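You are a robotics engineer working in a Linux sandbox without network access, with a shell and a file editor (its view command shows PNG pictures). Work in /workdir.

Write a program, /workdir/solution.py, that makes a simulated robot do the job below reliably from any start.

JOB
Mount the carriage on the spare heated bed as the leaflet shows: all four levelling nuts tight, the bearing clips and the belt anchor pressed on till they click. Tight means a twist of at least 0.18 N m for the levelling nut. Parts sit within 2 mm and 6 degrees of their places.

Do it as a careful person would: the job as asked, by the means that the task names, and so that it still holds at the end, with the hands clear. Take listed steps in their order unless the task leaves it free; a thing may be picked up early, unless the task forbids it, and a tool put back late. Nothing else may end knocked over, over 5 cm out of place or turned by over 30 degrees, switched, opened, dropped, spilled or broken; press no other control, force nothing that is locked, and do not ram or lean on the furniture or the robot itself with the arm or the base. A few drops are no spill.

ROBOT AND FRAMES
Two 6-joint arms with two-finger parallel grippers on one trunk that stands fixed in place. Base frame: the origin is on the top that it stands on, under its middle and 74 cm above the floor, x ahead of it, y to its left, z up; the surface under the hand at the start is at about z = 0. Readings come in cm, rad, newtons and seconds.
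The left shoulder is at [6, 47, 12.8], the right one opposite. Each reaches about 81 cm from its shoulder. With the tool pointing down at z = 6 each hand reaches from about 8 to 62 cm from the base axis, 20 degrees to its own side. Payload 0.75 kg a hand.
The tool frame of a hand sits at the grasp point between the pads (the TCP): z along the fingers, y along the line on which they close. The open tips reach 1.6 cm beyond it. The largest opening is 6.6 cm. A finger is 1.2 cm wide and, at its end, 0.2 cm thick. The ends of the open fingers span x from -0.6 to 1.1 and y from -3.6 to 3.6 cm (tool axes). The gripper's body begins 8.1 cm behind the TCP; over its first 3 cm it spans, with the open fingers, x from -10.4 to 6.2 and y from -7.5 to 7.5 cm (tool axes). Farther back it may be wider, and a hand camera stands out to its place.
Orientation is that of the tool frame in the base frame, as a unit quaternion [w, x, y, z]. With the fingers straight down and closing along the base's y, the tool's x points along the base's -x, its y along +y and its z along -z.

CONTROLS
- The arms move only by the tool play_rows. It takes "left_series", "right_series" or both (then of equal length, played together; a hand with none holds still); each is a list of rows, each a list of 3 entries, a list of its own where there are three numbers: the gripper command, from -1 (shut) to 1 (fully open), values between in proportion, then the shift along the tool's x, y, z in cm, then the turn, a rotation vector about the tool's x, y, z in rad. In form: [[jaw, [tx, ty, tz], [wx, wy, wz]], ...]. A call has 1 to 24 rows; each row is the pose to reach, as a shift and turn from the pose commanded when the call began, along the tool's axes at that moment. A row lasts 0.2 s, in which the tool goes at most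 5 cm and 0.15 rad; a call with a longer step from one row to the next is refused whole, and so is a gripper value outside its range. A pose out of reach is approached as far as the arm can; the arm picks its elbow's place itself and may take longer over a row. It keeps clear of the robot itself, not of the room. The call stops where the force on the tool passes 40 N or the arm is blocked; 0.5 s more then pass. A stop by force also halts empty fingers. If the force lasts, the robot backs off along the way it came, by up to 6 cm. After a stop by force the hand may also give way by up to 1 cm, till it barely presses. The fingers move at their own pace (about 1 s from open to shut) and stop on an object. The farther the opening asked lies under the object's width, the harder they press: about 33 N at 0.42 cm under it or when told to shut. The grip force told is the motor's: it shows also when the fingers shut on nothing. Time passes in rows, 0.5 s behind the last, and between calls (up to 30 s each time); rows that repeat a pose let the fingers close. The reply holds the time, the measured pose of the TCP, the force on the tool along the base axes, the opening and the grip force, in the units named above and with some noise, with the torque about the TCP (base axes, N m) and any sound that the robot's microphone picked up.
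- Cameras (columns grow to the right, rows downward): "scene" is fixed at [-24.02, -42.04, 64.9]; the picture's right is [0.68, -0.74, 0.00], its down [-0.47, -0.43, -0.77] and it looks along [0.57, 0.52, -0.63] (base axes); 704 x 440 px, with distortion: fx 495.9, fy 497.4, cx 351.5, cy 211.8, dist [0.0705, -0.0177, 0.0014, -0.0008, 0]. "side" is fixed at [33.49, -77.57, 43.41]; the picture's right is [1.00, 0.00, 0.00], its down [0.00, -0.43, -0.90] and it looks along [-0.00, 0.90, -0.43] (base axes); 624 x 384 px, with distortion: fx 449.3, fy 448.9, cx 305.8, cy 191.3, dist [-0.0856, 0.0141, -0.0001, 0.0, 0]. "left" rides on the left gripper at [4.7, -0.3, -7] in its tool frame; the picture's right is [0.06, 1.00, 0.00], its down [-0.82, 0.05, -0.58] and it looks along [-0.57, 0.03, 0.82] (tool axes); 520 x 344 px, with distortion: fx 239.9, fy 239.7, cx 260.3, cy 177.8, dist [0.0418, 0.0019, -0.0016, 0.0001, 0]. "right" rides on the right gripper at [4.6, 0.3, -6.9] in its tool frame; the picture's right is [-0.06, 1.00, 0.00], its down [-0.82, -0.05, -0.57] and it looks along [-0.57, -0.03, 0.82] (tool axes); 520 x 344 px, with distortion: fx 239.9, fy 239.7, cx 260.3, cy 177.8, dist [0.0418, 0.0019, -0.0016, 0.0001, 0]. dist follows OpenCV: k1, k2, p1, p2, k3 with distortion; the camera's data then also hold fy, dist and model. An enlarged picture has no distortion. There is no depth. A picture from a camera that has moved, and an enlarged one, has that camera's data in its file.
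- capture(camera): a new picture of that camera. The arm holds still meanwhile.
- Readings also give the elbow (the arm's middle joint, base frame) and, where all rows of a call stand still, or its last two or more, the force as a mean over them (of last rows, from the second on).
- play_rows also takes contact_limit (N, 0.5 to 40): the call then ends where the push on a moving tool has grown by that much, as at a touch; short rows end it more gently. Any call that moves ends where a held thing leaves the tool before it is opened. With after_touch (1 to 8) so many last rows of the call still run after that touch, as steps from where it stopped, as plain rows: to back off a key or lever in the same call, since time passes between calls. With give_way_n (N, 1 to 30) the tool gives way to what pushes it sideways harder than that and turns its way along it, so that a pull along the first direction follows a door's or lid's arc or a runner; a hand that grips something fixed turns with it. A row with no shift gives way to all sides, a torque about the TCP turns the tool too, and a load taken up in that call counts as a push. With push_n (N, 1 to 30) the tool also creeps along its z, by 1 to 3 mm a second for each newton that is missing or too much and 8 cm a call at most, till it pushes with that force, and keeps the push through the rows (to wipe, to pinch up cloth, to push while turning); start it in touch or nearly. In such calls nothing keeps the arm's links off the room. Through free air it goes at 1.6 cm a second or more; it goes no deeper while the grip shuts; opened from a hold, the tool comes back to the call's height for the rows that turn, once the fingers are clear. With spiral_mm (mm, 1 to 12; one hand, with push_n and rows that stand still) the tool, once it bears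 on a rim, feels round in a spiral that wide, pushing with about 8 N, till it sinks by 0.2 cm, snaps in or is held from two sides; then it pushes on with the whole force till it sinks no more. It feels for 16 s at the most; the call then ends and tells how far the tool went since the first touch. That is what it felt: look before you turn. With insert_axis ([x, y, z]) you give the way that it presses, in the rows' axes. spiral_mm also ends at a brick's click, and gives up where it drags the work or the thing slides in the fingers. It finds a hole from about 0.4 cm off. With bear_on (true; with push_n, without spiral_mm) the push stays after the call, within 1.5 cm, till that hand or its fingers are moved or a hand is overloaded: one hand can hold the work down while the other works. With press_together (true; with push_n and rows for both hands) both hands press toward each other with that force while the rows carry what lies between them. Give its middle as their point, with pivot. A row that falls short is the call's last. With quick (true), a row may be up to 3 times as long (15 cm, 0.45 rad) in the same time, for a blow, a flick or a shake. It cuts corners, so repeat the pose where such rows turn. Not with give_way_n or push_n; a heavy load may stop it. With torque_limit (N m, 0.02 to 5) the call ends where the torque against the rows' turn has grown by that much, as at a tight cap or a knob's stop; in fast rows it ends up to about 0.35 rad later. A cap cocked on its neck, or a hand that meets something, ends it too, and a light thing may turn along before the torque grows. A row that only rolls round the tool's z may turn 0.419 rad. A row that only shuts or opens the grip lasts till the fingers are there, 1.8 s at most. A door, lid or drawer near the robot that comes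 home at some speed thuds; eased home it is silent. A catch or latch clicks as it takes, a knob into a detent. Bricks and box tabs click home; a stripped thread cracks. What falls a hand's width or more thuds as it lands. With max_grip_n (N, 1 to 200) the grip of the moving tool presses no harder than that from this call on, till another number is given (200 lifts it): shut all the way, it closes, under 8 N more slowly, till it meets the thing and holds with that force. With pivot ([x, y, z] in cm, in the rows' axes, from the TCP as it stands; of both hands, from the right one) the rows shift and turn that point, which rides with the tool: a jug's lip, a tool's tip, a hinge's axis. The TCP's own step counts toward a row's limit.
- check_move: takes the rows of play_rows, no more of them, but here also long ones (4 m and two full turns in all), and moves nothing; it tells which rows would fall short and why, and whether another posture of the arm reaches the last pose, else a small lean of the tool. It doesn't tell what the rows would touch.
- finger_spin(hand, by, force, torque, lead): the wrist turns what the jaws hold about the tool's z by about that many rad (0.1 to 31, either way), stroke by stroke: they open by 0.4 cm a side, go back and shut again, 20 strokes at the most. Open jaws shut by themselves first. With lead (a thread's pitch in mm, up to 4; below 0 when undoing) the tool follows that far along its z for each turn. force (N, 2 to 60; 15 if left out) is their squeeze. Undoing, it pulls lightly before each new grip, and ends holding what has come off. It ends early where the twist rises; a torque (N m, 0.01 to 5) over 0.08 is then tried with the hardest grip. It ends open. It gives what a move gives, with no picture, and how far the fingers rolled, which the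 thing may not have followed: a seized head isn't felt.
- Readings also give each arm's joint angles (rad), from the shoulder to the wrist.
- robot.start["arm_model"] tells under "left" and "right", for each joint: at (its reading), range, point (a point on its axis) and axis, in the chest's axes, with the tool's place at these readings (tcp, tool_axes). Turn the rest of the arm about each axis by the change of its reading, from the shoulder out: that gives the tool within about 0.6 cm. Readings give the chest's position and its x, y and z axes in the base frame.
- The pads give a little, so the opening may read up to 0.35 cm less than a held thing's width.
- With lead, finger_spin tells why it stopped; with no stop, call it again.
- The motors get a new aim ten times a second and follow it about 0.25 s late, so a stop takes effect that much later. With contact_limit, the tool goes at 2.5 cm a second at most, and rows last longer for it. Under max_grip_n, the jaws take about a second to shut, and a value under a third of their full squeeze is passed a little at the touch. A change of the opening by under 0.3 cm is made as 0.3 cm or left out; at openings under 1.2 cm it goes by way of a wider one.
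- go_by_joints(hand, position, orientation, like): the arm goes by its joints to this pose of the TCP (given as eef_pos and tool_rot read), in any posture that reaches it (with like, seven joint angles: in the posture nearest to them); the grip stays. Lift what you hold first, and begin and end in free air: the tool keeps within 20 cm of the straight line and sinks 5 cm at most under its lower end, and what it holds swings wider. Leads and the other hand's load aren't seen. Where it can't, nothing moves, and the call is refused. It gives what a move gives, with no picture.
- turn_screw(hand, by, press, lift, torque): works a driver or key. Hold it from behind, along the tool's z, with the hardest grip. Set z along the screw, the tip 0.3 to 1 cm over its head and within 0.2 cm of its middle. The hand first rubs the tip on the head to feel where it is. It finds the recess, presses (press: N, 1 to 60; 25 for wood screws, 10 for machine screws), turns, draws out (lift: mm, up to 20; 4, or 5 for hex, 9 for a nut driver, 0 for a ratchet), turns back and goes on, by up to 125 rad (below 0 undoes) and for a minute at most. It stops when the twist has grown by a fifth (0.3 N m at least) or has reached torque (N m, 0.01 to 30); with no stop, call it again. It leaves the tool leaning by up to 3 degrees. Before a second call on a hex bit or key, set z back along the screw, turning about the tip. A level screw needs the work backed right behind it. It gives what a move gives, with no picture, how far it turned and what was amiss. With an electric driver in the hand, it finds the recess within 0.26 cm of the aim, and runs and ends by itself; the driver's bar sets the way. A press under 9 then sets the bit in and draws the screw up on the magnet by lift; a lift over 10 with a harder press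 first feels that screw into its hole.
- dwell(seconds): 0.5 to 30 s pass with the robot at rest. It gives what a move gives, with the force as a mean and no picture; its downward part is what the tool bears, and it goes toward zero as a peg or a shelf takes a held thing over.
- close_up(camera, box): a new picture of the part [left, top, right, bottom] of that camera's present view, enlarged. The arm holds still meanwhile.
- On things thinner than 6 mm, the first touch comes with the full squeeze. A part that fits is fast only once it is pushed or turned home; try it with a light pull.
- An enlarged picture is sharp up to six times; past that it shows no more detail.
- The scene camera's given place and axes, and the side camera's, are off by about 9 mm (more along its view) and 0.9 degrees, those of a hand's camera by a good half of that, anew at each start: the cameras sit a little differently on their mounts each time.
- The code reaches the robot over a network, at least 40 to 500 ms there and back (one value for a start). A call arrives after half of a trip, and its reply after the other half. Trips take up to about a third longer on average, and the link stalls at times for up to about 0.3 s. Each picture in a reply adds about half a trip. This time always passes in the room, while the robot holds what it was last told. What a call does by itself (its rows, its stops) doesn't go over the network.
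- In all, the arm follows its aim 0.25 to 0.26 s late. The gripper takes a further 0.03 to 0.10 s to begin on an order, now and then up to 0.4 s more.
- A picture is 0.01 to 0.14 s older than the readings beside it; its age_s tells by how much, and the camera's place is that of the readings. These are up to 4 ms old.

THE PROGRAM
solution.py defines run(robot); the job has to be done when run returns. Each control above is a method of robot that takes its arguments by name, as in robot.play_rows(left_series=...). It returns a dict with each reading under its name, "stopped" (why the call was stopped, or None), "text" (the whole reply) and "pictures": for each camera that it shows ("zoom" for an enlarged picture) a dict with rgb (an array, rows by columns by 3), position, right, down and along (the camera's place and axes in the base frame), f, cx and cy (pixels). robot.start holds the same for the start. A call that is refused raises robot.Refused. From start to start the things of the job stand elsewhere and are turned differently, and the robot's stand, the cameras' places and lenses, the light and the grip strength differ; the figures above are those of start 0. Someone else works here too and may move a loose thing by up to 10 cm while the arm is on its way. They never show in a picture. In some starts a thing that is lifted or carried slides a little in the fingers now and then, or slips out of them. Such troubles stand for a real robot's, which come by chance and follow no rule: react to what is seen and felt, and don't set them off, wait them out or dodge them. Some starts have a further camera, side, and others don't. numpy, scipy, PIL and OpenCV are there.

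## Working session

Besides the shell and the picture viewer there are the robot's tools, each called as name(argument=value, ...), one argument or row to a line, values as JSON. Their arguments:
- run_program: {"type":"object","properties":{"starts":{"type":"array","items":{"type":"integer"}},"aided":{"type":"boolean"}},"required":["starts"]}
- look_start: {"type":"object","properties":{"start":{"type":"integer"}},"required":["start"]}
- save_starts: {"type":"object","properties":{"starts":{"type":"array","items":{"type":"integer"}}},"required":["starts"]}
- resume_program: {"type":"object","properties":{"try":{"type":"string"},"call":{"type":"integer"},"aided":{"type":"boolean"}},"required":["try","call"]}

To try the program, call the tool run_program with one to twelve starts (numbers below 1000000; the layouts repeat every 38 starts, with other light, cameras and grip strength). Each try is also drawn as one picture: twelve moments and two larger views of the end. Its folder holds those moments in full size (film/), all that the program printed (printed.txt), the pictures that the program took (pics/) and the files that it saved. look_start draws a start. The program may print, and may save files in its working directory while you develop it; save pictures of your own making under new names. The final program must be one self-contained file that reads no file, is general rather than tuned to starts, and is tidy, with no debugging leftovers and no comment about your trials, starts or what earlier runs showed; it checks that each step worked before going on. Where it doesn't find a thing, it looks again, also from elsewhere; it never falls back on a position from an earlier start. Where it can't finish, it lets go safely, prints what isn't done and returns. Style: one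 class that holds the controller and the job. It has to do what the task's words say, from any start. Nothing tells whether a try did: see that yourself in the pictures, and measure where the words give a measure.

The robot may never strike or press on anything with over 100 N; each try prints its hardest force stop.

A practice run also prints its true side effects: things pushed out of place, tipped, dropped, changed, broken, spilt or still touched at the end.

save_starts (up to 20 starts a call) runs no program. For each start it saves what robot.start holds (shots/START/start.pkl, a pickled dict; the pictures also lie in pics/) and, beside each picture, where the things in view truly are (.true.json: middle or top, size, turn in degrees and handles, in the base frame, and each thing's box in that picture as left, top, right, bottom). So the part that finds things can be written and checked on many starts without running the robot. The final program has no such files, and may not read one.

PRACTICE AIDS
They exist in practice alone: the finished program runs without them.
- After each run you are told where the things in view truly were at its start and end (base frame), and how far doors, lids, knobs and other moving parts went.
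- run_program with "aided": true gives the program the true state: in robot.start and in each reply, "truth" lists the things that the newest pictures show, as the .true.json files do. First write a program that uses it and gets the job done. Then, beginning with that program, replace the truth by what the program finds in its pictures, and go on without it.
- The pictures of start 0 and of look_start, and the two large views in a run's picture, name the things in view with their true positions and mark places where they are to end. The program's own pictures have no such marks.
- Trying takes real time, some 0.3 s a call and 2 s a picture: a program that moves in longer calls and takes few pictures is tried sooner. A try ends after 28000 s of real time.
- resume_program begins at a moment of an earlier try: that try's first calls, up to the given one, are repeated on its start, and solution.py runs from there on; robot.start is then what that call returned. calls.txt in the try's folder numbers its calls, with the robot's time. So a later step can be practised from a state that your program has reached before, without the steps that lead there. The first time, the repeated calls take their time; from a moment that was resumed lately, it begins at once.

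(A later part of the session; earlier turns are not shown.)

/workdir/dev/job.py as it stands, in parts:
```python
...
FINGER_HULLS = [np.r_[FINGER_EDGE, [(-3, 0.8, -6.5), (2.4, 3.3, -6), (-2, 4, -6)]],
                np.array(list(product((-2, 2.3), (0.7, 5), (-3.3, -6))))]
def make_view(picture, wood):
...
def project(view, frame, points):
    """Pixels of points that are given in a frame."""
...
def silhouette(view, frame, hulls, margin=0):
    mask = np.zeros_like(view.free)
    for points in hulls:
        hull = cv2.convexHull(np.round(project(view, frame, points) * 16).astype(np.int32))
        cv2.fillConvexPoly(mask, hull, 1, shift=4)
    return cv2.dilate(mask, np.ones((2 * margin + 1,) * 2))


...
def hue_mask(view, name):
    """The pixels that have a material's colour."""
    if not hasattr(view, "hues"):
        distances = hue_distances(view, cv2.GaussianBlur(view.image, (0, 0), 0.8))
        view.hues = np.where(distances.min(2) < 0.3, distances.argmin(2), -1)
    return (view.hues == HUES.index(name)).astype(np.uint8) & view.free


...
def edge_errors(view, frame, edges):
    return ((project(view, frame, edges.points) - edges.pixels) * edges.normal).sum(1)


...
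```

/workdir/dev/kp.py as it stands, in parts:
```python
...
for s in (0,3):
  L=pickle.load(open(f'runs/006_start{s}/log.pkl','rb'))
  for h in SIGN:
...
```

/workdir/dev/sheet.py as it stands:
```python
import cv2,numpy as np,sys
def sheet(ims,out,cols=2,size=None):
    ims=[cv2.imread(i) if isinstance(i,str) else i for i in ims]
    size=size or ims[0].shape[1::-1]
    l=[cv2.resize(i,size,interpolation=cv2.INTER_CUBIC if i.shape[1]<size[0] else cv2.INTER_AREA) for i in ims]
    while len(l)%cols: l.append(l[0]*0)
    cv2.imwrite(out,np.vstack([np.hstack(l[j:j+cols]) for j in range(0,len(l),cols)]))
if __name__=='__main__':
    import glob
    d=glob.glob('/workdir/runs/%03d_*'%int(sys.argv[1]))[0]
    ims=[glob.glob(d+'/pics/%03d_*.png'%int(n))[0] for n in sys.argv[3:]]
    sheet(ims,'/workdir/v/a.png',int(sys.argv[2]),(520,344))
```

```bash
    points, eye = to_level(view, rim, BED_HEIGHT), view.pose[:3, 3]
    if guess is None:
        middle, sides, angle = cv2.minAreaRect(points[:, :2].astype(np.float32))
        guess = shift(*middle, BED_HEIGHT) @ turn(Z, (angle + 90 * (sides[0] < sides[1])) * DEG)

    def placed(error):
        return view.pose @ twist(error) @ inv(view.pose) @ guess

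    def misses(error):
        ends = apply(inv(placed(error)), np.r_[[eye], points])
        hits = ends[0] + (ends[1:] - ends[0]) * ends[0, 2] / (ends[0, 2] - ends[1:, 2:])
        return np.r_[(np.abs(hits[:, :2]) - (11, 8.5)).max(1), error[:3] * 0.3, error[3:] * 3]

    error = np.zeros(6)
    for loss, scale in (("soft_l1", 0.5), ("cauchy", 0.2)):
        error = least_squares(misses, error, loss=loss, f_scale=scale).x
    return placed(error) if np.mean(np.abs(misses(error)[:-6]) < 0.5) > 0.6 else None
E
cat > src/d_control.py <<'E'


# ------------------------------------------------------------------- controller and the job

# How far an arm may be from its drawing: joint zeros, camera seat, and the height and lean of its foot.
ARM_SPREAD = np.r_[0.02, 0.01, 0.01, 0.05, 0.05, 0.08, [1.0] * 3, [0.008] * 3, 0.1, 0.1, 0.1, 0.003, 0.003]
TRAVEL_HEIGHT = 13


class Assembler:
    """Drives the two arms and does the job."""

    def __init__(self, robot):
        self.robot = robot
        self.state = robot.start
        self.wood = {name: wood_chroma(picture) for name, picture in robot.start["pictures"].items()}
        self.arms = {hand: Record(errors=np.zeros(len(ARM_SPREAD)), command=None, opening=FULL_OPENING,
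                                  held=None, fingers=None, sightings=[]) for hand in SIDE}
        self.bed = None
        self.leaflet = None
        self.parts = []

    # ---- readings and calibrated kinematics

    def call(self, control, **arguments):
        reply = getattr(self.robot, control)(**arguments)
        if "left_joint angles" in reply:
            self.state = reply
        return reply

    def joints(self, hand):
        return np.array(self.state[hand + "_joint angles"])[[0, 1, 3, 4, 5, 6]]

    def width(self, hand):
        return self.state[hand + "_gripper_width"]

    @staticmethod
    def foot(hand, errors):
        return shift(6, 47 * SIDE[hand]) @ twist(np.r_[errors[12:], 0]) @ shift(-6, -47 * SIDE[hand])

    def tool(self, hand, joints=None, errors=None):
        """The true pose of the tool at some joint readings."""
        joints = self.joints(hand) if joints is None else joints
        errors = self.arms[hand].errors if errors is None else errors
        return self.foot(hand, errors) @ forward(hand, joints + errors[:6])

    def mount(self, hand, errors=None):
        errors = self.arms[hand].errors if errors is None else errors
        return CAMERA_MOUNT[hand] @ twist(errors[6:12])

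    def solve(self, hand, tool):
        """The joint readings at which the tool truly has a pose, or None if it is out of reach."""
        errors = self.arms[hand].errors
        joints = inverse(hand, inv(self.foot(hand, errors)) @ tool)
        if joints is None:
            return None
        joints = joints - errors[:6]
        return joints if (joints > JOINT_RANGE[0]).all() and (joints < JOINT_RANGE[1]).all() else None

    # ---- motion

    def resync(self, hand):
        """Makes the arm's command known again after a call that has changed it by itself."""
        arm, joints = self.arms[hand], self.joints(hand)
        arm.command = joints - np.mean(slack(hand, joints, 0), 0)
        target = forward(hand, arm.command)
        self.call("go_by_joints", hand=hand, position=target[:3, 3].tolist(),
                  orientation=np.roll(Rotation.from_matrix(target[:3, :3]).as_quat(), 1).tolist())

    def send(self, hand, commands, **limits):
        """Plays joint commands as rows. Returns the last reply; a stop ends the series."""
        arm, dense = self.arms[hand], []
        for before, after in zip([arm.command] + commands, commands):
            step = untwist(inv(forward(hand, before)) @ forward(hand, after))
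            count = int(max(length(step[:3]) / 4.5, length(step[3:]) / 0.14)) + 1
            dense += list(np.linspace(before, after, count + 1)[1:])
        jaw = float(np.clip(2 * arm.opening / FULL_OPENING - 1, -1, 1))
        for batch in np.array_split(np.array(dense), (len(dense) + 19) // 20):
            steps = untwist(inv(forward(hand, arm.command)) @ forward(hand, batch))
            rows = [[jaw, step[:3].tolist(), step[3:].tolist()] for step in steps]
            reply = self.call("play_rows", **{hand + "_series": rows}, **limits)
            arm.command = batch[-1]
            if reply["stopped"]:
                self.resync(hand)
                break
        return reply

    def follow(self, hand, path, **limits):
        """Drives the joints through a path of readings, leading each by its friction."""
        arm, here = self.arms[hand], self.joints(hand)
        payload = 0.22 if arm.held and arm.held.kind == "carriage" else 0
        moving = np.abs(np.array(path) - here).max(0) > 4e-4
        lag, commands, previous = here - arm.command, [], here
        for joints in path:
            rising, falling = slack(hand, joints, payload)
            if np.abs(joints - here).max() < 0.1:
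                rising, falling = np.minimum(rising, lag), np.maximum(falling, lag)
            step = (joints - previous) * moving
            lag = np.where(step > 0, rising, np.where(step < 0, falling, lag))
            commands += [] if commands else [here - lag]
            commands.append(joints - lag)
            previous = joints
        return self.send(hand, commands, **limits)

    @staticmethod
    def eased(start, end, speed):
        """Shares of the way between two poses, one for each row, that end gently."""
        step = untwist(inv(start) @ end)
        rows = int(max(length(step[:3]) / (0.2 * speed), length(step[3:]) / 0.1) * 1.3) + 2
        time = np.arange(1, rows + 1) / rows
        return time - 0.7 * np.sin(2 * np.pi * time) / (2 * np.pi)

    def line(self, hand, target, speed=12, **limits):
        """Moves the tool straight to a true pose."""
        start = self.tool(hand)
        step = untwist(inv(start) @ target)
        path = [self.solve(hand, start @ twist(share * step)) for share in self.eased(start, target, speed)]
        path = [joints for joints in path if joints is not None]
        return self.follow(hand, path, **limits) if path else self.state

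    def swing(self, hand, goal):
        """Moves by the joints to a set of readings."""
        here = self.joints(hand)
        rows = int(np.abs((goal - here) / (0.07, 0.07, 0.09, 0.11, 0.11, 0.11)).max() * 1.2) + 2
        time = np.arange(1, rows + 1) / rows
        return self.follow(hand, [here + share * (goal - here) for share in time - 0.6 * np.sin(2 * np.pi * time) / (2 * np.pi)])

    def clearance(self, tool, opening, others=()):
        """Least distance of the hand from the table, the bed, the trunk, the leaflet and some parts."""
        points = apply(tool, hand_points(opening))
        x, y, z = points.T
        gaps = [z + 0.5, np.hypot(x + 0.5 * np.maximum(z - 11, 0), y) - np.where(z < 12, 5.2, 4.5)]
        if self.leaflet:
            gaps.append(np.max([(self.leaflet.foot - x) * 0.9 + z * 0.43, z - 30,
                                self.leaflet.ends[0] - y, y - self.leaflet.ends[1]], 0))
        for frame, half, top in others:
            local = apply(inv(frame), points)
            gaps.append(np.maximum(length(np.maximum(np.abs(local[:, :2]) - half, 0)), local[:, 2] - top))
        return np.min(gaps)

    def travel(self, hand, target):
        """Goes to a pose by way of a height at which the hand passes over everything."""
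        arm, goal = self.arms[hand], self.solve(hand, target)
        ends = [self.tool(hand), target]
        for height in range(TRAVEL_HEIGHT, 34, 4):
            ways = [self.raised(hand, end, height) for end in ends]
            tools = self.tool(hand, np.linspace(*ways, 15))
            if min(min(self.clearance(tool, arm.opening), tool[2, 3] - 9) for tool in tools[1:-1]) > 1.5:
                break
        if ends[0][2, 3] < height - 0.5:
            self.line(hand, self.tool(hand, ways[0]), speed=18)
        self.swing(hand, ways[1])
        if length(ways[1] - goal) > 1e-3:
            self.line(hand, target, speed=18)

    def raised(self, hand, tool, height):
        """Joint readings for a pose lifted to a height, drawn toward the shoulder as far as need be."""
        inward = unit(shoulder(hand)[:2] - tool[:2, 3])
        for distance in np.arange(0, 30, 0.5):
            joints = self.solve(hand, shift(*distance * inward, max(0, height - tool[2, 3])) @ tool)
            if joints is not None:
                return joints
        return self.joints(hand)

    def park(self, hand):
        self.travel(hand, shift(28, 47 * SIDE[hand], 24) @ DOWN)

    # ---- pictures

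    def look(self, hand, at=None, zoom=3):
        """A picture from a hand, with the camera's calibrated pose; enlarged round a point if one is given."""
        camera = self.tool(hand) @ self.mount(hand)
        if at is None:
            picture = self.call("capture", camera=hand)["pictures"][hand]
        else:
            whole = make_view(self.robot.start["pictures"][hand], self.wood[hand])
            whole.pose, size = camera, np.array(whole.free.shape[::-1])
            corner = np.clip(project(whole, np.eye(4), at) - size / zoom / 2, 0, size - size / zoom)
            area = np.r_[corner, corner + size / zoom].astype(int).tolist()
            picture = self.call("close_up", camera=hand, box=area)["pictures"]["zoom"]
        view = make_view(picture, self.wood[hand])
        view.pose, view.tool, view.joints = camera, self.tool(hand), self.joints(hand)
        hulls = [(hull + (0, self.width(hand) / 2, 0)) * (1, side, 1) for hull in FINGER_HULLS for side in (-1, 1)]
        view.free = 1 - silhouette(view, view.tool, hulls, 3)
        return view

    def viewpoint(self, hand, point, distance, spin=0.0, lean=0.0, way=0.0):
        """A clear tool pose that points at a place from a distance, leaning out as little as it must."""
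        swing = np.arctan2(*(point - shoulder(hand))[1::-1])
        for out, extra in product(np.arange(0, 56, 5) * DEG, (0, 0.5, -0.5, 1.2, -1.2)):
            tool = (shift(*point) @ turn(Z, swing) @ turn(Y, -out) @ turn(Z, way) @ turn(Y, -lean)
                    @ turn(Z, spin + extra - way) @ DOWN @ shift(z=-distance))
            if self.solve(hand, tool) is not None and self.clearance(tool, FULL_OPENING) > 2:
                return tool
        return None

    # ---- calibration

    def see_fingers(self, hand):
        """Measures where the camera sits on the hand from the outline of the open fingers."""
        view = self.look(hand)
        view.free[:] = 1
        fit = track(view, lambda eye: finger_marks(self.width(hand), eye), view.tool, [1] * 3 + [0.008] * 3,
                    (28, 20, 12, 6, 3, 2))
        if fit.score > 0.7:
            arm = self.arms[hand]
            arm.fingers = Record(seen=inv(view.pose) @ fit.pose, weights=self.whitening(fit.information, 0.005))
            arm.errors[6:12] = untwist(inv(arm.fingers.seen @ CAMERA_MOUNT[hand]))

    @staticmethod
    def whitening(information, floor, noise=0):
        """Weights that turn the error of a fitted pose into numbers of about one."""
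        spread = inv(information / 2 + 1e-6 * np.eye(6)) + np.diag([floor] * 3 + [floor / 30] * 3) ** 2 + noise
        return np.linalg.cholesky(inv(spread)).T

    def see_bed(self, hand):
        """Adds a measurement of the bed from where the hand is to its calibration."""
        view = self.look(hand)
        rough = rough_bed(view, self.bed)
        fit = None if rough is None else track_shape(view, shape(SOLIDS["bed"]), rough, [1] * 3 + [0.1] * 3, (5, 3, 2, 2), 0.5)
        if fit and fit.score > 0.7 and fit.count > 120:
            seen = inv(view.pose) @ fit.pose
            wobble = 7e-4 * jacobian(lambda joints: untwist(inv(self.tool(hand, joints) @ self.mount(hand) @ seen) @ fit.pose), view.joints)
            self.arms[hand].sightings.append((view.joints, seen, self.whitening(fit.information, 0.01, wobble @ wobble.T)))

    def adjust(self):
        """Fits both arms' errors and the bed's place to all that the cameras have measured."""
        def unpack(scaled):
            bed = shift(*scaled[:2] * 3) @ self.bed @ turn(Z, scaled[2] * 0.1)
            return bed, dict(zip(SIDE, scaled[3:].reshape(2, -1) * ARM_SPREAD))

        def misses(scaled):
            bed, errors = unpack(scaled)
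            out = [scaled]
            for hand, arm in self.arms.items():
                mount = self.mount(hand, errors[hand])
                if arm.fingers:
                    out.append(arm.fingers.weights @ untwist(inv(mount @ arm.fingers.seen)))
                if arm.sightings:
                    joints, seen, weights = map(np.array, zip(*arm.sightings))
                    apart = untwist(inv(self.tool(hand, joints, errors[hand]) @ mount @ seen) @ bed)
                    out.append(np.einsum("nij,nj->ni", weights, apart).ravel())
            return np.concatenate(out)

        start = np.concatenate([np.zeros(3)] + [arm.errors / ARM_SPREAD for arm in self.arms.values()])
        start = least_squares(misses, start, max_nfev=6).x
        self.bed, errors = unpack(least_squares(misses, start, loss="soft_l1", f_scale=2, max_nfev=30).x)
        for hand, arm in self.arms.items():
            arm.errors = errors[hand]

    def find_bed(self):
        """Finds the bed roughly: with a fixed camera, else by looking over the table with the hands."""
        for name in self.wood.keys() - SIDE.keys():
            self.bed = rough_bed(make_view(self.call("capture", camera=name)["pictures"][name], self.wood[name]))
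            if self.bed is not None:
                break
        for hand, x, y in product(SIDE, (30, 40, 20), (10, 0, 20)):
            if self.bed is None:
                self.travel(hand, self.viewpoint(hand, np.array([x, y, 0]), 28))
                self.bed = rough_bed(self.look(hand))
                self.park(hand)
        if self.bed is None:
            raise RuntimeError("the bed was not found")
        self.bed = shift(*self.bed[:2, 3], BED_HEIGHT) @ turn(Z, heading(self.bed) % np.pi)

    def calibrate(self, hand):
        arm = self.arms[hand]
        for k, spin in enumerate([0, 0.9, 1.7, 2.5, -2.5, -1.7, -0.9, 0.2, 1.3, 2.1, -2.1, -1.3, -0.4, 0.5]):
            if len(arm.sightings) >= 8 and arm.fingers:
                return
            distance = (13, 19)[k % 2]
            tool = self.viewpoint(hand, self.bed[:3, 3], distance, spin)
            aim = self.bed[:3, 3] + (0 if tool is None else 4 * tool[:3, 0] * (1, 1, 0))
            tool = self.viewpoint(hand, aim, distance, spin, 0.2, 2.4 * k)
            if tool is None:
                continue
            self.travel(hand, tool)
            if not arm.fingers:
                self.see_fingers(hand)
            self.see_bed(hand)
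            if len(arm.sightings) == 2:
                self.adjust()
        if len(arm.sightings) < 5:
            raise RuntimeError(f"the {hand} arm could not be calibrated on the bed")
E
cat > dev/harness.py <<'E'
import pickle, time, numpy as np
class Logged:
    def __init__(s,robot):
        s._r=robot;s.start=robot.start;s.Refused=robot.Refused;s.log=[];s.n=0;s.t0=time.time()
    def __getattr__(s,name):
        f=getattr(s._r,name)
        def g(**kw):
            try: r=f(**kw)
            except s.Refused as e:
                s.n+=1;s.log.append(dict(n=s.n,name=name,kw=kw,refused=str(e)));raise
            s.n+=1
            rr={k:v for k,v in r.items() if k!='pictures'}
            rr['pictures']={c:{k:v for k,v in p.items() if k!='rgb'} for c,p in r.get('pictures',{}).items()}
            s.log.append(dict(n=s.n,name=name,kw=kw,r=rr,t=time.time()-s.t0));return r
        return g
    def note(s,tag,**kw): s.log.append(dict(n=s.n,name='note',tag=tag,**kw))
    def save(s): pickle.dump(s.log,open('log.pkl','wb'))
E
cat > dev/trailer.py <<'E'


import sys; sys.path.insert(0,'/workdir/dev')
import harness, copy, traceback
np.set_printoptions(precision=2,suppress=True,linewidth=200)
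class Dev(Assembler):
    def say(self,*a):
        with open('dev.txt','a') as f: print('[%d %.0fs]'%(self.robot.n,self.state['clock']),*a,file=f)
    def look(self,hand,*a,**k):
        v=super().look(hand,*a,**k);v.n=self.robot.n
        self.robot.note('look',hand=hand,pose=v.pose,tool=v.tool,joints=v.joints,width=self.width(hand),wood=v.wood,bed=self.bed);return v
    def follow(self,hand,path,**k):
        q0=self.joints(hand);c0=self.arms[hand].command.copy();r=super().follow(hand,path,**k);h=self.arms[hand].held
        self.robot.note('follow',hand=hand,q0=q0,c0=c0,path=np.array(path),q=self.joints(hand),c=self.arms[hand].command.copy(),held=h and h.kind)
        if r.get('stopped'): self.say('STOPPED',r['stopped'])
        return r
    def snapshot(self,name):
        pickle_state={k:v for k,v in vars(self).items() if k not in('robot','state')}
        harness.pickle.dump((self.robot.n,pickle_state),open('snap_%s.pkl'%name,'wb'))
def run(robot):
    robot=harness.Logged(robot);job=Dev(robot)
    try: experiment(job)
    except Exception: traceback.print_exc(file=sys.stdout)
    finally: robot.save()
E
cat > mk.sh <<'E'
#!/bin/bash
cd /workdir; cat src/[a-z]_*.py > dev/job.py; cat dev/job.py dev/trailer.py dev/exp/$1.py > solution.py; python -c "import ast;ast.parse(open('solution.py').read())"; wc -l dev/job.py
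E
chmod +x mk.sh; mkdir -p dev/exp; cat > dev/exp/e1.py <<'E'
def experiment(j):
    for h in SIDE: j.resync(h);j.park(h)
    j.find_bed();print(j.bed[:3,3],heading(j.bed)/DEG)
    for h in SIDE:
        j.calibrate(h);j.park(h)
    j.adjust();print(j.bed[:3,3],heading(j.bed)/DEG,j.state['clock'])
    for h,a in j.arms.items(): print(h,len(a.sightings),a.errors[:6]/DEG,a.errors[6:9],a.errors[9:12]/DEG,a.errors[12:15],a.errors[15:]/DEG)
    j.snapshot('cal')
    for h,y in(('right',-16),('left',26)):
        for x in (10,22,34,46,58):
            t=j.viewpoint(h,np.array([x,y,0.]),24,-np.arctan2(y-47*SIDE[h],x-6))
            if t is None: print('none',x);continue
            j.travel(h,t);j.look(h)
        j.park(h)
E
./mk.sh e1
```

```text
791 dev/job.py
```

run_program(
  starts=[0,3],
)

```text
start 0: the program ran to its end; ended at 151 s after 72 calls; force stops 0; side effects: none; picture: runs/007_start0/film.png
truly, at the start (base frame, cm): bed carriage middle [35.9, 36.7, 1.9], turned 180.0 degrees; silicone spacer middle [19.2, -1.1, 0.9], turned 89.0 degrees; linear bearing middle [22.8, -21.1, 0.7], turned 86.0 degrees; silicone spacer middle [45.9, -17.6, 0.9], turned 175.0 degrees; linear bearing middle [41.6, -12.2, 0.7], turned 26.0 degrees; silicone spacer middle [8.8, -14.0, 0.9], turned -115.0 degrees; linear bearing middle [48.3, 18.5, 0.7], turned -29.0 degrees; silicone spacer middle [23.2, -14.0, 0.9], turned -141.0 degrees; linear bearing middle [55.9, -11.7, 0.7], turned 67.0 degrees; levelling nut middle [48.4, 0.2, 0.5], turned -101.0 degrees; levelling nut middle [21.1, -31.1, 0.5], turned 8.0 degrees; levelling nut middle [54.4, -17.6, 0.5], turned 127.0 degrees; levelling nut middle [46.4, -23.8, 0.5], turned -53.0 degrees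; bearing clip middle [17.3, 3.2, 1.0], turned -65.0 degrees; bearing clip middle [22.3, -7.3, 1.0], turned -76.0 degrees; bearing clip middle [19.1, -16.5, 1.0], turned -76.0 degrees
truly, at the end (base frame, cm): bed carriage middle [35.9, 36.7, 1.9], turned 180.0 degrees; silicone spacer middle [19.2, -1.1, 0.9], turned 89.0 degrees; linear bearing middle [22.8, -21.1, 0.7], turned 86.0 degrees; silicone spacer middle [45.9, -17.6, 0.9], turned 175.0 degrees; linear bearing middle [41.6, -12.2, 0.7], turned 26.0 degrees; silicone spacer middle [8.8, -14.0, 0.9], turned -115.0 degrees; linear bearing middle [48.3, 18.5, 0.7], turned -29.0 degrees; silicone spacer middle [23.2, -14.0, 0.9], turned -141.0 degrees; linear bearing middle [55.9, -11.7, 0.7], turned 67.0 degrees; levelling nut middle [48.4, 0.2, 0.5], turned -101.0 degrees; levelling nut middle [21.1, -31.1, 0.5], turned 8.0 degrees; levelling nut middle [54.4, -17.6, 0.5], turned 127.0 degrees; levelling nut middle [46.4, -23.8, 0.5], turned -53.0 degrees; bearing clip middle [17.3, 3.2, 1.0], turned -65.0 degrees; bearing clip middle [22.3, -7.3, 1.0], turned -76.0 degrees; bearing clip middle [19.1, -16.5, 1.0], turned -76.0 degrees
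[35.42 12.28  1.1 ] 90.4806397466338
[34.3   8.07  1.1 ] 90.06200823267483 108.4
left 8 [-0.52  0.13 -0.08  0.99  1.87 -0.52] [-0.28  0.11 -0.31] [-0.23  0.06  0.16] [0.   0.06 0.04] [-0.06 -0.02]
right 8 [-0.48  0.16 -0.13  1.31  1.75 -5.01] [-0.43 -0.1  -1.33] [-0.2   0.56 -0.09] [-0.   -0.06 -0.03] [ 0.04 -0.05]

start 3: the program ran to its end; ended at 150 s after 74 calls; force stops 0; side effects: none; picture: runs/007_start3/film.png
truly, at the start (base frame, cm): bed carriage middle [35.4, 41.1, 1.9], turned 136.0 degrees; silicone spacer middle [50.8, -14.3, 0.9], turned -128.0 degrees; linear bearing middle [18.7, 12.9, 0.7], turned 5.0 degrees; silicone spacer middle [49.9, -35.7, 0.9], turned -125.0 degrees; linear bearing middle [28.6, -13.6, 0.7], turned 18.0 degrees; silicone spacer middle [26.4, -20.2, 0.9], turned 85.0 degrees; linear bearing middle [4.8, -18.8, 0.7], turned 168.0 degrees; silicone spacer middle [24.0, -8.0, 0.9], turned -145.0 degrees; linear bearing middle [14.5, -7.2, 0.7], turned 6.0 degrees; levelling nut middle [49.9, 4.7, 0.5], turned 66.0 degrees; levelling nut middle [48.2, 21.2, 0.5], turned -77.0 degrees; levelling nut middle [43.0, -12.8, 0.5], turned -66.0 degrees; levelling nut middle [49.6, -7.4, 0.5], turned 84.0 degrees; bearing clip middle [39.5, -24.7, 1.0], turned -5.0 degrees; bearing clip middle [19.9, -16.8, 1.0], turned -103.0 degrees; bearing clip middle [61.5, -14.3, 1.0], turned -30.0 degrees
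truly, at the end (base frame, cm): bed carriage middle [35.4, 41.1, 1.9], turned 136.0 degrees; silicone spacer middle [50.8, -14.3, 0.9], turned -128.0 degrees; linear bearing middle [18.7, 12.9, 0.7], turned 5.0 degrees; silicone spacer middle [49.9, -35.7, 0.9], turned -125.0 degrees; linear bearing middle [28.6, -13.6, 0.7], turned 18.0 degrees; silicone spacer middle [26.4, -20.2, 0.9], turned 85.0 degrees; linear bearing middle [4.8, -18.8, 0.7], turned 168.0 degrees; silicone spacer middle [24.0, -8.0, 0.9], turned -145.0 degrees; linear bearing middle [14.5, -7.2, 0.7], turned 6.0 degrees; levelling nut middle [49.9, 4.7, 0.5], turned 66.0 degrees; levelling nut middle [48.2, 21.2, 0.5], turned -77.0 degrees; levelling nut middle [43.0, -12.8, 0.5], turned -66.0 degrees; levelling nut middle [49.6, -7.4, 0.5], turned 84.0 degrees; bearing clip middle [39.5, -24.7, 1.0], turned -5.0 degrees; bearing clip middle [19.9, -16.8, 1.0], turned -103.0 degrees; bearing clip middle [61.5, -14.3, 1.0], turned -30.0 degrees
[35.95  7.02  1.1 ] 91.20012748632699
[34.58  7.96  1.1 ] 90.08928863195452 110.3
left 8 [ 0.66 -0.17  0.16 -1.49  0.02  2.2 ] [-0.11  0.22  0.91] [-0.43 -0.24 -0.18] [ 0.   -0.07  0.02] [-0.02  0.07]
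right 8 [ 0.71  0.22  0.12 -2.45  0.31  1.54] [-0.27  0.21 -0.01] [-0.48  0.26  0.08] [-0.    0.07  0.04] [-0.1  -0.21]
```

```bash
cd /workdir; cat > dev/off.py <<'E'
import sys,os,glob,pickle,json; os.chdir('/workdir'); sys.path.insert(0,'/workdir/dev')
from job import *
from sheet import sheet
np.set_printoptions(precision=2,suppress=True,linewidth=200)
def rundir(n,s=None): return glob.glob('/workdir/runs/%03d_start%s*'%(n,'' if s is None else s))[0] if s is None else '/workdir/runs/%03d_start%d'%(n,s)
def loadlog(n,s=None): return pickle.load(open(rundir(n,s)+'/log.pkl','rb'))
def picture(d,e):
    (c,p),=e['r']['pictures'].items();p=dict(p);p['rgb']=cv2.imread('%s/pics/%03d_%s.png'%(d,e['n'],c))[...,::-1];return p
def views(n,s=None,only=None):
    d=rundir(n,s);L=loadlog(n,s);out=[]
    for a,b in zip(L,L[1:]):
        if b.get('tag')=='look' and (only is None or b['n'] in only):
            v=make_view(picture(d,a),b['wood']);v.pose,v.tool,v.joints,v.n,v.hand,v.bed,v.width=b['pose'],b['tool'],b['joints'],b['n'],b['hand'],b['bed'],b['width']
            hulls=[(hull+(0,b['width']/2,0))*(1,side,1) for hull in FINGER_HULLS for side in(-1,1)]
            v.free=1-silhouette(v,v.tool,hulls,3);out.append(v)
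    return out
def show(v,k=1,mask=True):
    im=cv2.resize(v.image[...,::-1],None,fx=k,fy=k,interpolation=cv2.INTER_CUBIC).clip(0,255);im=(255*(im/255.)**.8).astype(np.uint8)
    if mask: cv2.drawContours(im,cv2.findContours(cv2.resize(v.free,None,fx=k,fy=k,interpolation=0),1,1)[0],-1,(255,255,0),1)
    return im
def dots(im,v,fit,k):
    if fit.count:
        r=edge_errors(v,fit.pose,fit.edges)
        for p,e in zip(project(v,fit.pose,fit.edges.points),r): cv2.circle(im,tuple(np.round(((p+.5)*k-.5)*16).astype(int)),16,(0,255,0) if abs(e)<max(1,v.focal[0]/500) else (255,0,255),-1,cv2.LINE_AA,4)
def hueim(v):
    hue_mask(v,'wood');c=np.array([(90,130,170),(120,0,255),(0,0,130),(0,255,255),(0,130,255),(255,0,0),(230,230,230),(0,0,0)],np.uint8)
    return c[v.hues]*v.free[...,None]
def truth(s):
    d={}
    for c in('scene','side','left','right'):
        for t in json.load(open(f'/workdir/shots/{s%38}/pics/000_{c}.true.json'))['things']: d[t['name'],tuple(t['centre'])]=t
    return list(d.values())
E
python - <<'E'
import sys; sys.path.insert(0,'/workdir/dev')
from off import *
V=views(7,3)[-10:]
sheet([show(V[i]) for i in(0,2,4)]+[hueim(V[i]) for i in(0,2,4)]+[show(V[i]) for i in(5,7,9)],'v/a.png',3)
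E
```

```text
[ WARN:0@0.515] global loadsave.cpp:275 findDecoder imread_('/workdir/runs/007_start3/pics/007_left.png'): can't open/read file: check file path/integrity
Traceback (most recent call last):
  File "<stdin>", line 3, in <module>
  File "/workdir/dev/off.py", line 13, in views
    v=make_view(picture(d,a),b['wood']);v.pose,v.tool,v.joints,v.n,v.hand,v.bed,v.width=b['pose'],b['tool'],b['joints'],b['n'],b['hand'],b['bed'],b['width']
                ~~~~~~~^^^^^
  File "/workdir/dev/off.py", line 8, in picture
    (c,p),=e['r']['pictures'].items();p=dict(p);p['rgb']=cv2.imread('%s/pics/%03d_%s.png'%(d,e['n'],c))[...,::-1];return p
                                                         ~~~~~~~~~~~~~~~~~~~~~~~~~~~~~~~~~~~~~~~~~~~~~~^^^^^^^^^^
TypeError: 'NoneType' object is not subscriptable
```

View /workdir/v/a.png

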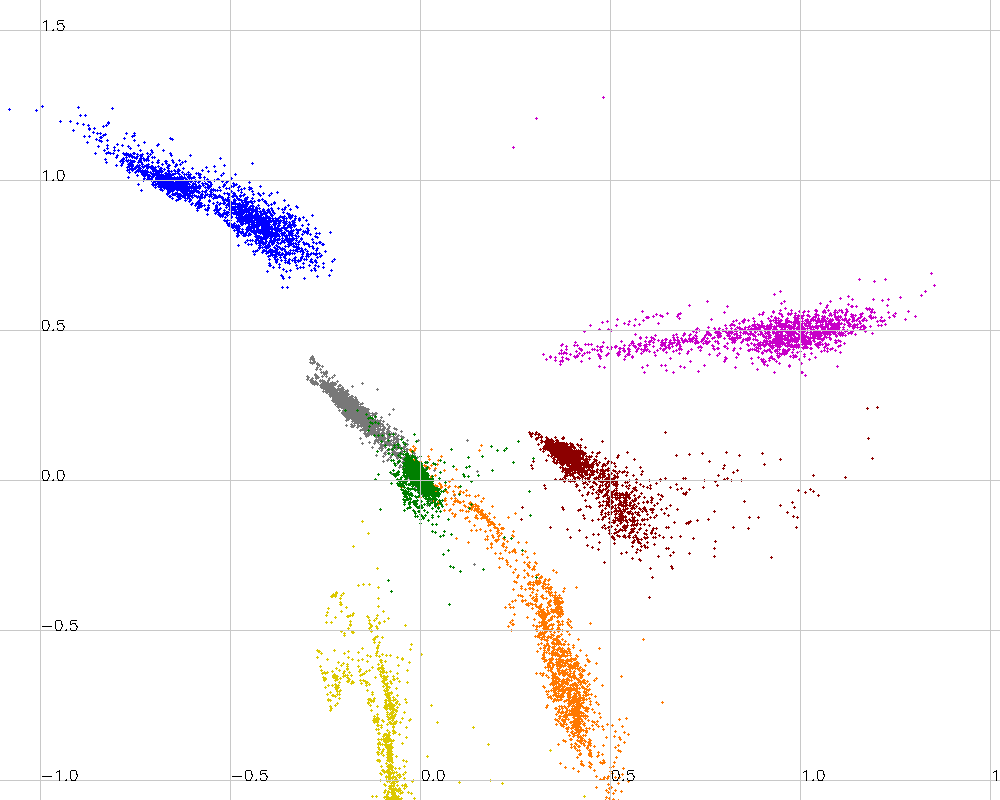

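```bash
cd /workdir; ls runs/007_start3/pics | grep png | tr '\n' ' '; head -14 runs/007_start3/calls.txt | cut -c1-200; python - <<'E'
import sys; sys.path.insert(0,'/workdir/dev')
from off import *
for e in loadlog(7,3)[:16]: print(e['n'],e['name'],e.get('refused'),e.get('r',{}).get('clock'),e.get('t'))
print(loadlog(7,3)[-2])
E
```

```text
000_left.png 000_right.png 000_scene.png 000_side.png 007_scene.png 009_left.png 010_left.png 013_left.png 015_left.png 018_left.png 023_left.png 026_left.png 028_left.png 031_left.png 033_left.png 040_right.png 041_right.png 044_right.png 046_right.png 049_right.png 055_right.png 057_right.png 060_right.png 062_right.png 069_right.png 071_right.png 074_right.png 076_right.png 078_right.png 083_left.png 085_left.png 088_left.png 090_left.png 092_left.png 1 0.9 s go_by_joints
2 5.1 s play_rows
3 6.0 s go_by_joints
4 10.2 s play_rows
5 10.3 s capture
6 14.8 s play_rows
7 14.9 s capture
8 15.1 s capture
9 19.6 s play_rows
10 19.7 s capture
11 22.9 s play_rows
12 23.0 s capture
13 26.7 s play_rows
14 26.8 s capture
1 go_by_joints None 0.9 0.35709214210510254
2 play_rows None 5.1 1.4922451972961426
2 note None None None
3 go_by_joints None 6.0 2.095613479614258
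4 play_rows None 10.2 3.1722609996795654
4 note None None None
5 capture None None 4.007648944854736
6 play_rows None 14.8 5.339057922363281
6 note None None None
7 capture None None 5.783033609390259
7 note None None None
8 capture None None 6.1909027099609375
8 note None None None
9 play_rows None 19.6 7.878318786621094
9 note None None None
10 capture None None 8.505172967910767
{'n': 74, 'name': 'play_rows', 'kw': {'left_series': [[1.0, [0.2220465108576377, 0.17312440592706224, -1.3367706963993697], [0.004041347050107033, -0.019812991877286357, 0.0014886229508020582]], [1.0, [0.5608686708024351, 0.75757278305759, -1.7194045985762045], [0.0010230180439549437, -0.017041146683384523, 0.0015451899419766755]], [1.0, [0.9798838551944868, 1.43665520522935, -2.156361198238052], [-0.002444157678290268, -0.013745309615603704, 0.0016031810491158984]], [1.0, [1.5482037123657975, 2.292939171829669, -2.695207897409169], [-0.006755932146007139, -0.009468089573112999, 0.0016641738216984486]], [1.0, [2.4817253306419644, 3.4272161596658606, -3.265169438974997], [-0.014968530760786062, 0.005690172212883431, 0.0016100302146742752]], [1.0, [3.5504289869401475, 4.757660653722603, -3.9983187802983267], [-0.021497770650081904, 0.014019321190839392, 0.0015908625616720508]], [1.0, [4.953771460506374, 6.305244025452225, -4.7992907041429795], [-0.028854150143040727, 0.024343708580280517, 0.0015099261818880211]], [1.0, [6.713516822620775, 8.00147769992865, -5.603487174629919], [-0.036607929782266006, 0.036572396183287594, 0.001338974506365467]], [1.0, [8.808501693745825, 9.749367983846433, -6.334895171428268], [-0.044227473190459735, 0.05038000364411054, 0.001056188832269284]], [1.0, [11.16732333504175, 11.442333138719988, -6.923962731490885], [-0.051192952768614304, 0.06522308800974902, 0.0006541970458384636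]], [1.0, [13.673343921926694, 12.985436422720745, -7.324817591952495], [-0.057104150878105636, 0.08040003198739261, 0.00014513286011190265]], [1.0, [16.182896898782047, 14.312353342060277, -7.525946599403827], [-0.061750774629259236, 0.09514904183240855, -0.00043957085765402193]], [1.0, [18.5517621155698, 15.393004657516059, -7.550472628643174], [-0.0651265927890334, 0.10876396421893315, -0.001055102937251332]], [1.0, [20.661678291262376, 16.230954369413986, -7.446229505671962], [-0.06738965646016894, 0.12070096855385043, -0.0016532214362905296]], [1.0, [22.43964753345054, 16.853906026329447, -7.269843903419051], [-0.06878983056060492, 0.1306539194774545, -0.002193155332231416]], [1.0, [23.866726586888348, 17.302462459993997, -7.070873042994286], [-0.0695929171253567, 0.13858824184705953, -0.0026503176050630276]], [1.0, [24.97697024959075, 17.621237482758033, -6.881004588850917], [-0.070025280190898, 0.1447346593588135, -0.0030207721165906357]], [1.0, [25.849186505567825, 17.853766510484853, -6.7103350958036465], [-0.07024856902245748, 0.14955039575339427, -0.003320998267450573]], [1.0, [26.594188408508618, 18.040220858901364, -6.549534806021434], [-0.0703588535559921, 0.15365646196328386, -0.0035839282076375726]]]}, 'r': {'stopped': None, 'text': "clock: 150.1\nleft_eef_pos: [28.17, 46.91, 23.97]\nleft_tool_rot: [0.003, 0.016, 1.0, -0.012]\nleft_wrist_force: [4.8, -1.8, 2.8]\nleft_wrist_torque: [0.03, 0.04, 0.0]\nleft_gripper_width: 6.6\nleft_gripper_force: 0.2\nleft_joint angles: [-0.017, -0.457, 0.0, 1.974, 0.024, 1.62, -0.049]\nleft_elbow: [-1.91, 46.91, 42.4]\nright_eef_pos: [27.92, -46.39, 24.03]\nright_tool_rot: [0.003, -0.01, 1.0, 0.022]\nright_wrist_force: [1.6, 0.4, 0.8]\nright_wrist_torque: [0.01, 0.06, 0.01]\nright_gripper_width: 6.6\nright_gripper_force: 0.1\nright_joint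 angles: [-0.012, -0.466, 0.0, 1.979, 0.044, 1.623, -0.03]\nright_elbow: [-2.1, -46.91, 42.29]\nleft joints allow a turn about the tool's z of: [2.967, -2.967]\nchest position: [-0.02, 0.0, 12.79]\nchest axes: [[1.0, 0.0, 0.0], [0.0, 1.0, 0.0], [0.0, 0.0, 1.0]]\nhardest press of base, trunk or arm so far: 56 N\nstops so far: 1", 'clock': 150.1, 'left_eef_pos': [28.17, 46.91, 23.97], 'left_tool_rot': [0.003, 0.016, 1.0, -0.012], 'left_wrist_force': [4.8, -1.8, 2.8], 'left_wrist_torque': [0.03, 0.04, 0.0], 'left_gripper_width': 6.6, 'left_gripper_force': 0.2, 'left_joint angles': [-0.017, -0.457, 0.0, 1.974, 0.024, 1.62, -0.049], 'left_elbow': [-1.91, 46.91, 42.4], 'right_eef_pos': [27.92, -46.39, 24.03], 'right_tool_rot': [0.003, -0.01, 1.0, 0.022], 'right_wrist_force': [1.6, 0.4, 0.8], 'right_wrist_torque': [0.01, 0.06, 0.01], 'right_gripper_width': 6.6, 'right_gripper_force': 0.1, 'right_joint angles': [-0.012, -0.466, 0.0, 1.979, 0.044, 1.623, -0.03], 'right_elbow': [-2.1, -46.91, 42.29], "left joints allow a turn about the tool's z of": [2.967, -2.967], 'chest position': [-0.02, 0.0, 12.79], 'chest axes': [[1.0, 0.0, 0.0], [0.0, 1.0, 0.0], [0.0, 0.0, 1.0]], 'hardest press of base, trunk or arm so far': '56 N', 'stops so far': 1, 'pictures': {}}, 't': 60.44384217262268}
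```

```bash
cd /workdir; cat runs/007_start*/dev.txt; python - <<'E'
import re
s=open('/workdir/dev/off.py').read()
s=s.replace("""def loadlog(n,s=None): return pickle.load(open(rundir(n,s)+'/log.pkl','rb'))""","""def loadlog(n,s=None):
    d=rundir(n,s);L=pickle.load(open(d+'/log.pkl','rb'));F=sorted([f for f in glob.glob(d+'/pics/*.png') if not os.path.basename(f).startswith('000')],key=lambda f:int(os.path.basename(f).split('_')[0]))
    E=[e for e in L if e.get('r',{}).get('pictures')]
    for e,f in zip(E[::-1],F[::-1]): e['file']=f
    return L""").replace("cv2.imread('%s/pics/%03d_%s.png'%(d,e['n'],c))","cv2.imread(e['file'])")
open('/workdir/dev/off.py','w').write(s)
import sys; sys.path.insert(0,'/workdir/dev')
from off import *
for s in (0,3):
  last=None
  for e in loadlog(7,s):
    r=e.get('r',{});k=(r.get('hardest press of base, trunk or arm so far'),r.get('stops so far'))
    if 'clock' in r and (k!=last or r['stopped']): print(s,e['n'],e['name'],list(e['kw']),k,r['stopped'],r['clock'],r['left_eef_pos'],r['right_eef_pos'],r['right_joint angles'],r['text'][:300] if r['stopped'] else '');last=k
V=views(7,3)[-10:]
sheet([show(V[i]) for i in(0,2,4)]+[hueim(V[i]) for i in(0,2,4)]+[show(V[i]) for i in(5,7,9)],'v/a.png',3)
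E
```

```text
[62 136s] STOPPED stopped in row 2 (left hand): the arm was blocked (upper arm on something outside); the commanded pose is now the measured one
[64 136s] STOPPED stopped in row 13 (left hand): the arm was blocked (upper arm on something outside); the commanded pose is now the measured one
0 1 go_by_joints ['hand', 'position', 'orientation'] (None, None) None 0.9 [32.99, 12.9, 24.22] [31.72, -15.83, 21.51] [0.881, 0.159, 0.0, 1.412, 0.0, 1.583, 0.883] 
0 61 play_rows ['left_series'] ('45 N', 1) stopped in row 2 (left hand): the arm was blocked (upper arm on something outside); the commanded pose is now the measured one 135.2 [23.61, 33.76, 23.95] [28.38, -47.22, 23.95] [0.01, -0.464, 0.0, 1.981, -0.023, 1.599, 0.086] clock: 135.2
left_eef_pos: [23.61, 33.76, 23.95]
left_tool_rot: [0.016, -0.009, 1.0, -0.001]
left_wrist_force: [-1.3, 1.5, -0.7]
left_wrist_torque: [0.05, -0.02, 0.03]
left_gripper_width: 6.6
left_gripper_force: 0.1
left_joint angles: [0.661, -0.476, 0.0, 1.99, -0.019, 1.602, 0.677]
left_elbow: [-0.
3 1 go_by_joints ['hand', 'position', 'orientation'] (None, None) None 0.9 [32.96, 12.99, 21.39] [33.1, -12.41, 21.46] [0.906, 0.29, 0.0, 1.229, 0.002, 1.639, 0.902] 
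3 63 play_rows ['left_series'] ('56 N', 1) stopped in row 13 (left hand): the arm was blocked (upper arm on something outside); the commanded pose is now the measured one 135.5 [23.39, 34.71, 23.95] [27.92, -46.38, 24.05] [-0.012, -0.464, 0.0, 1.977, 0.044, 1.625, -0.03] clock: 135.5
left_eef_pos: [23.39, 34.71, 23.95]
left_tool_rot: [-0.008, 0.012, 1.0, -0.01]
left_wrist_force: [-1.3, -0.2, 0.0]
left_wrist_torque: [0.05, -0.01, 0.02]
left_gripper_width: 6.6
left_gripper_force: 0.0
left_joint angles: [0.592, -0.48, 0.0, 1.993, 0.026, 1.634, 0.567]
left_elbow: [-1.1,
```

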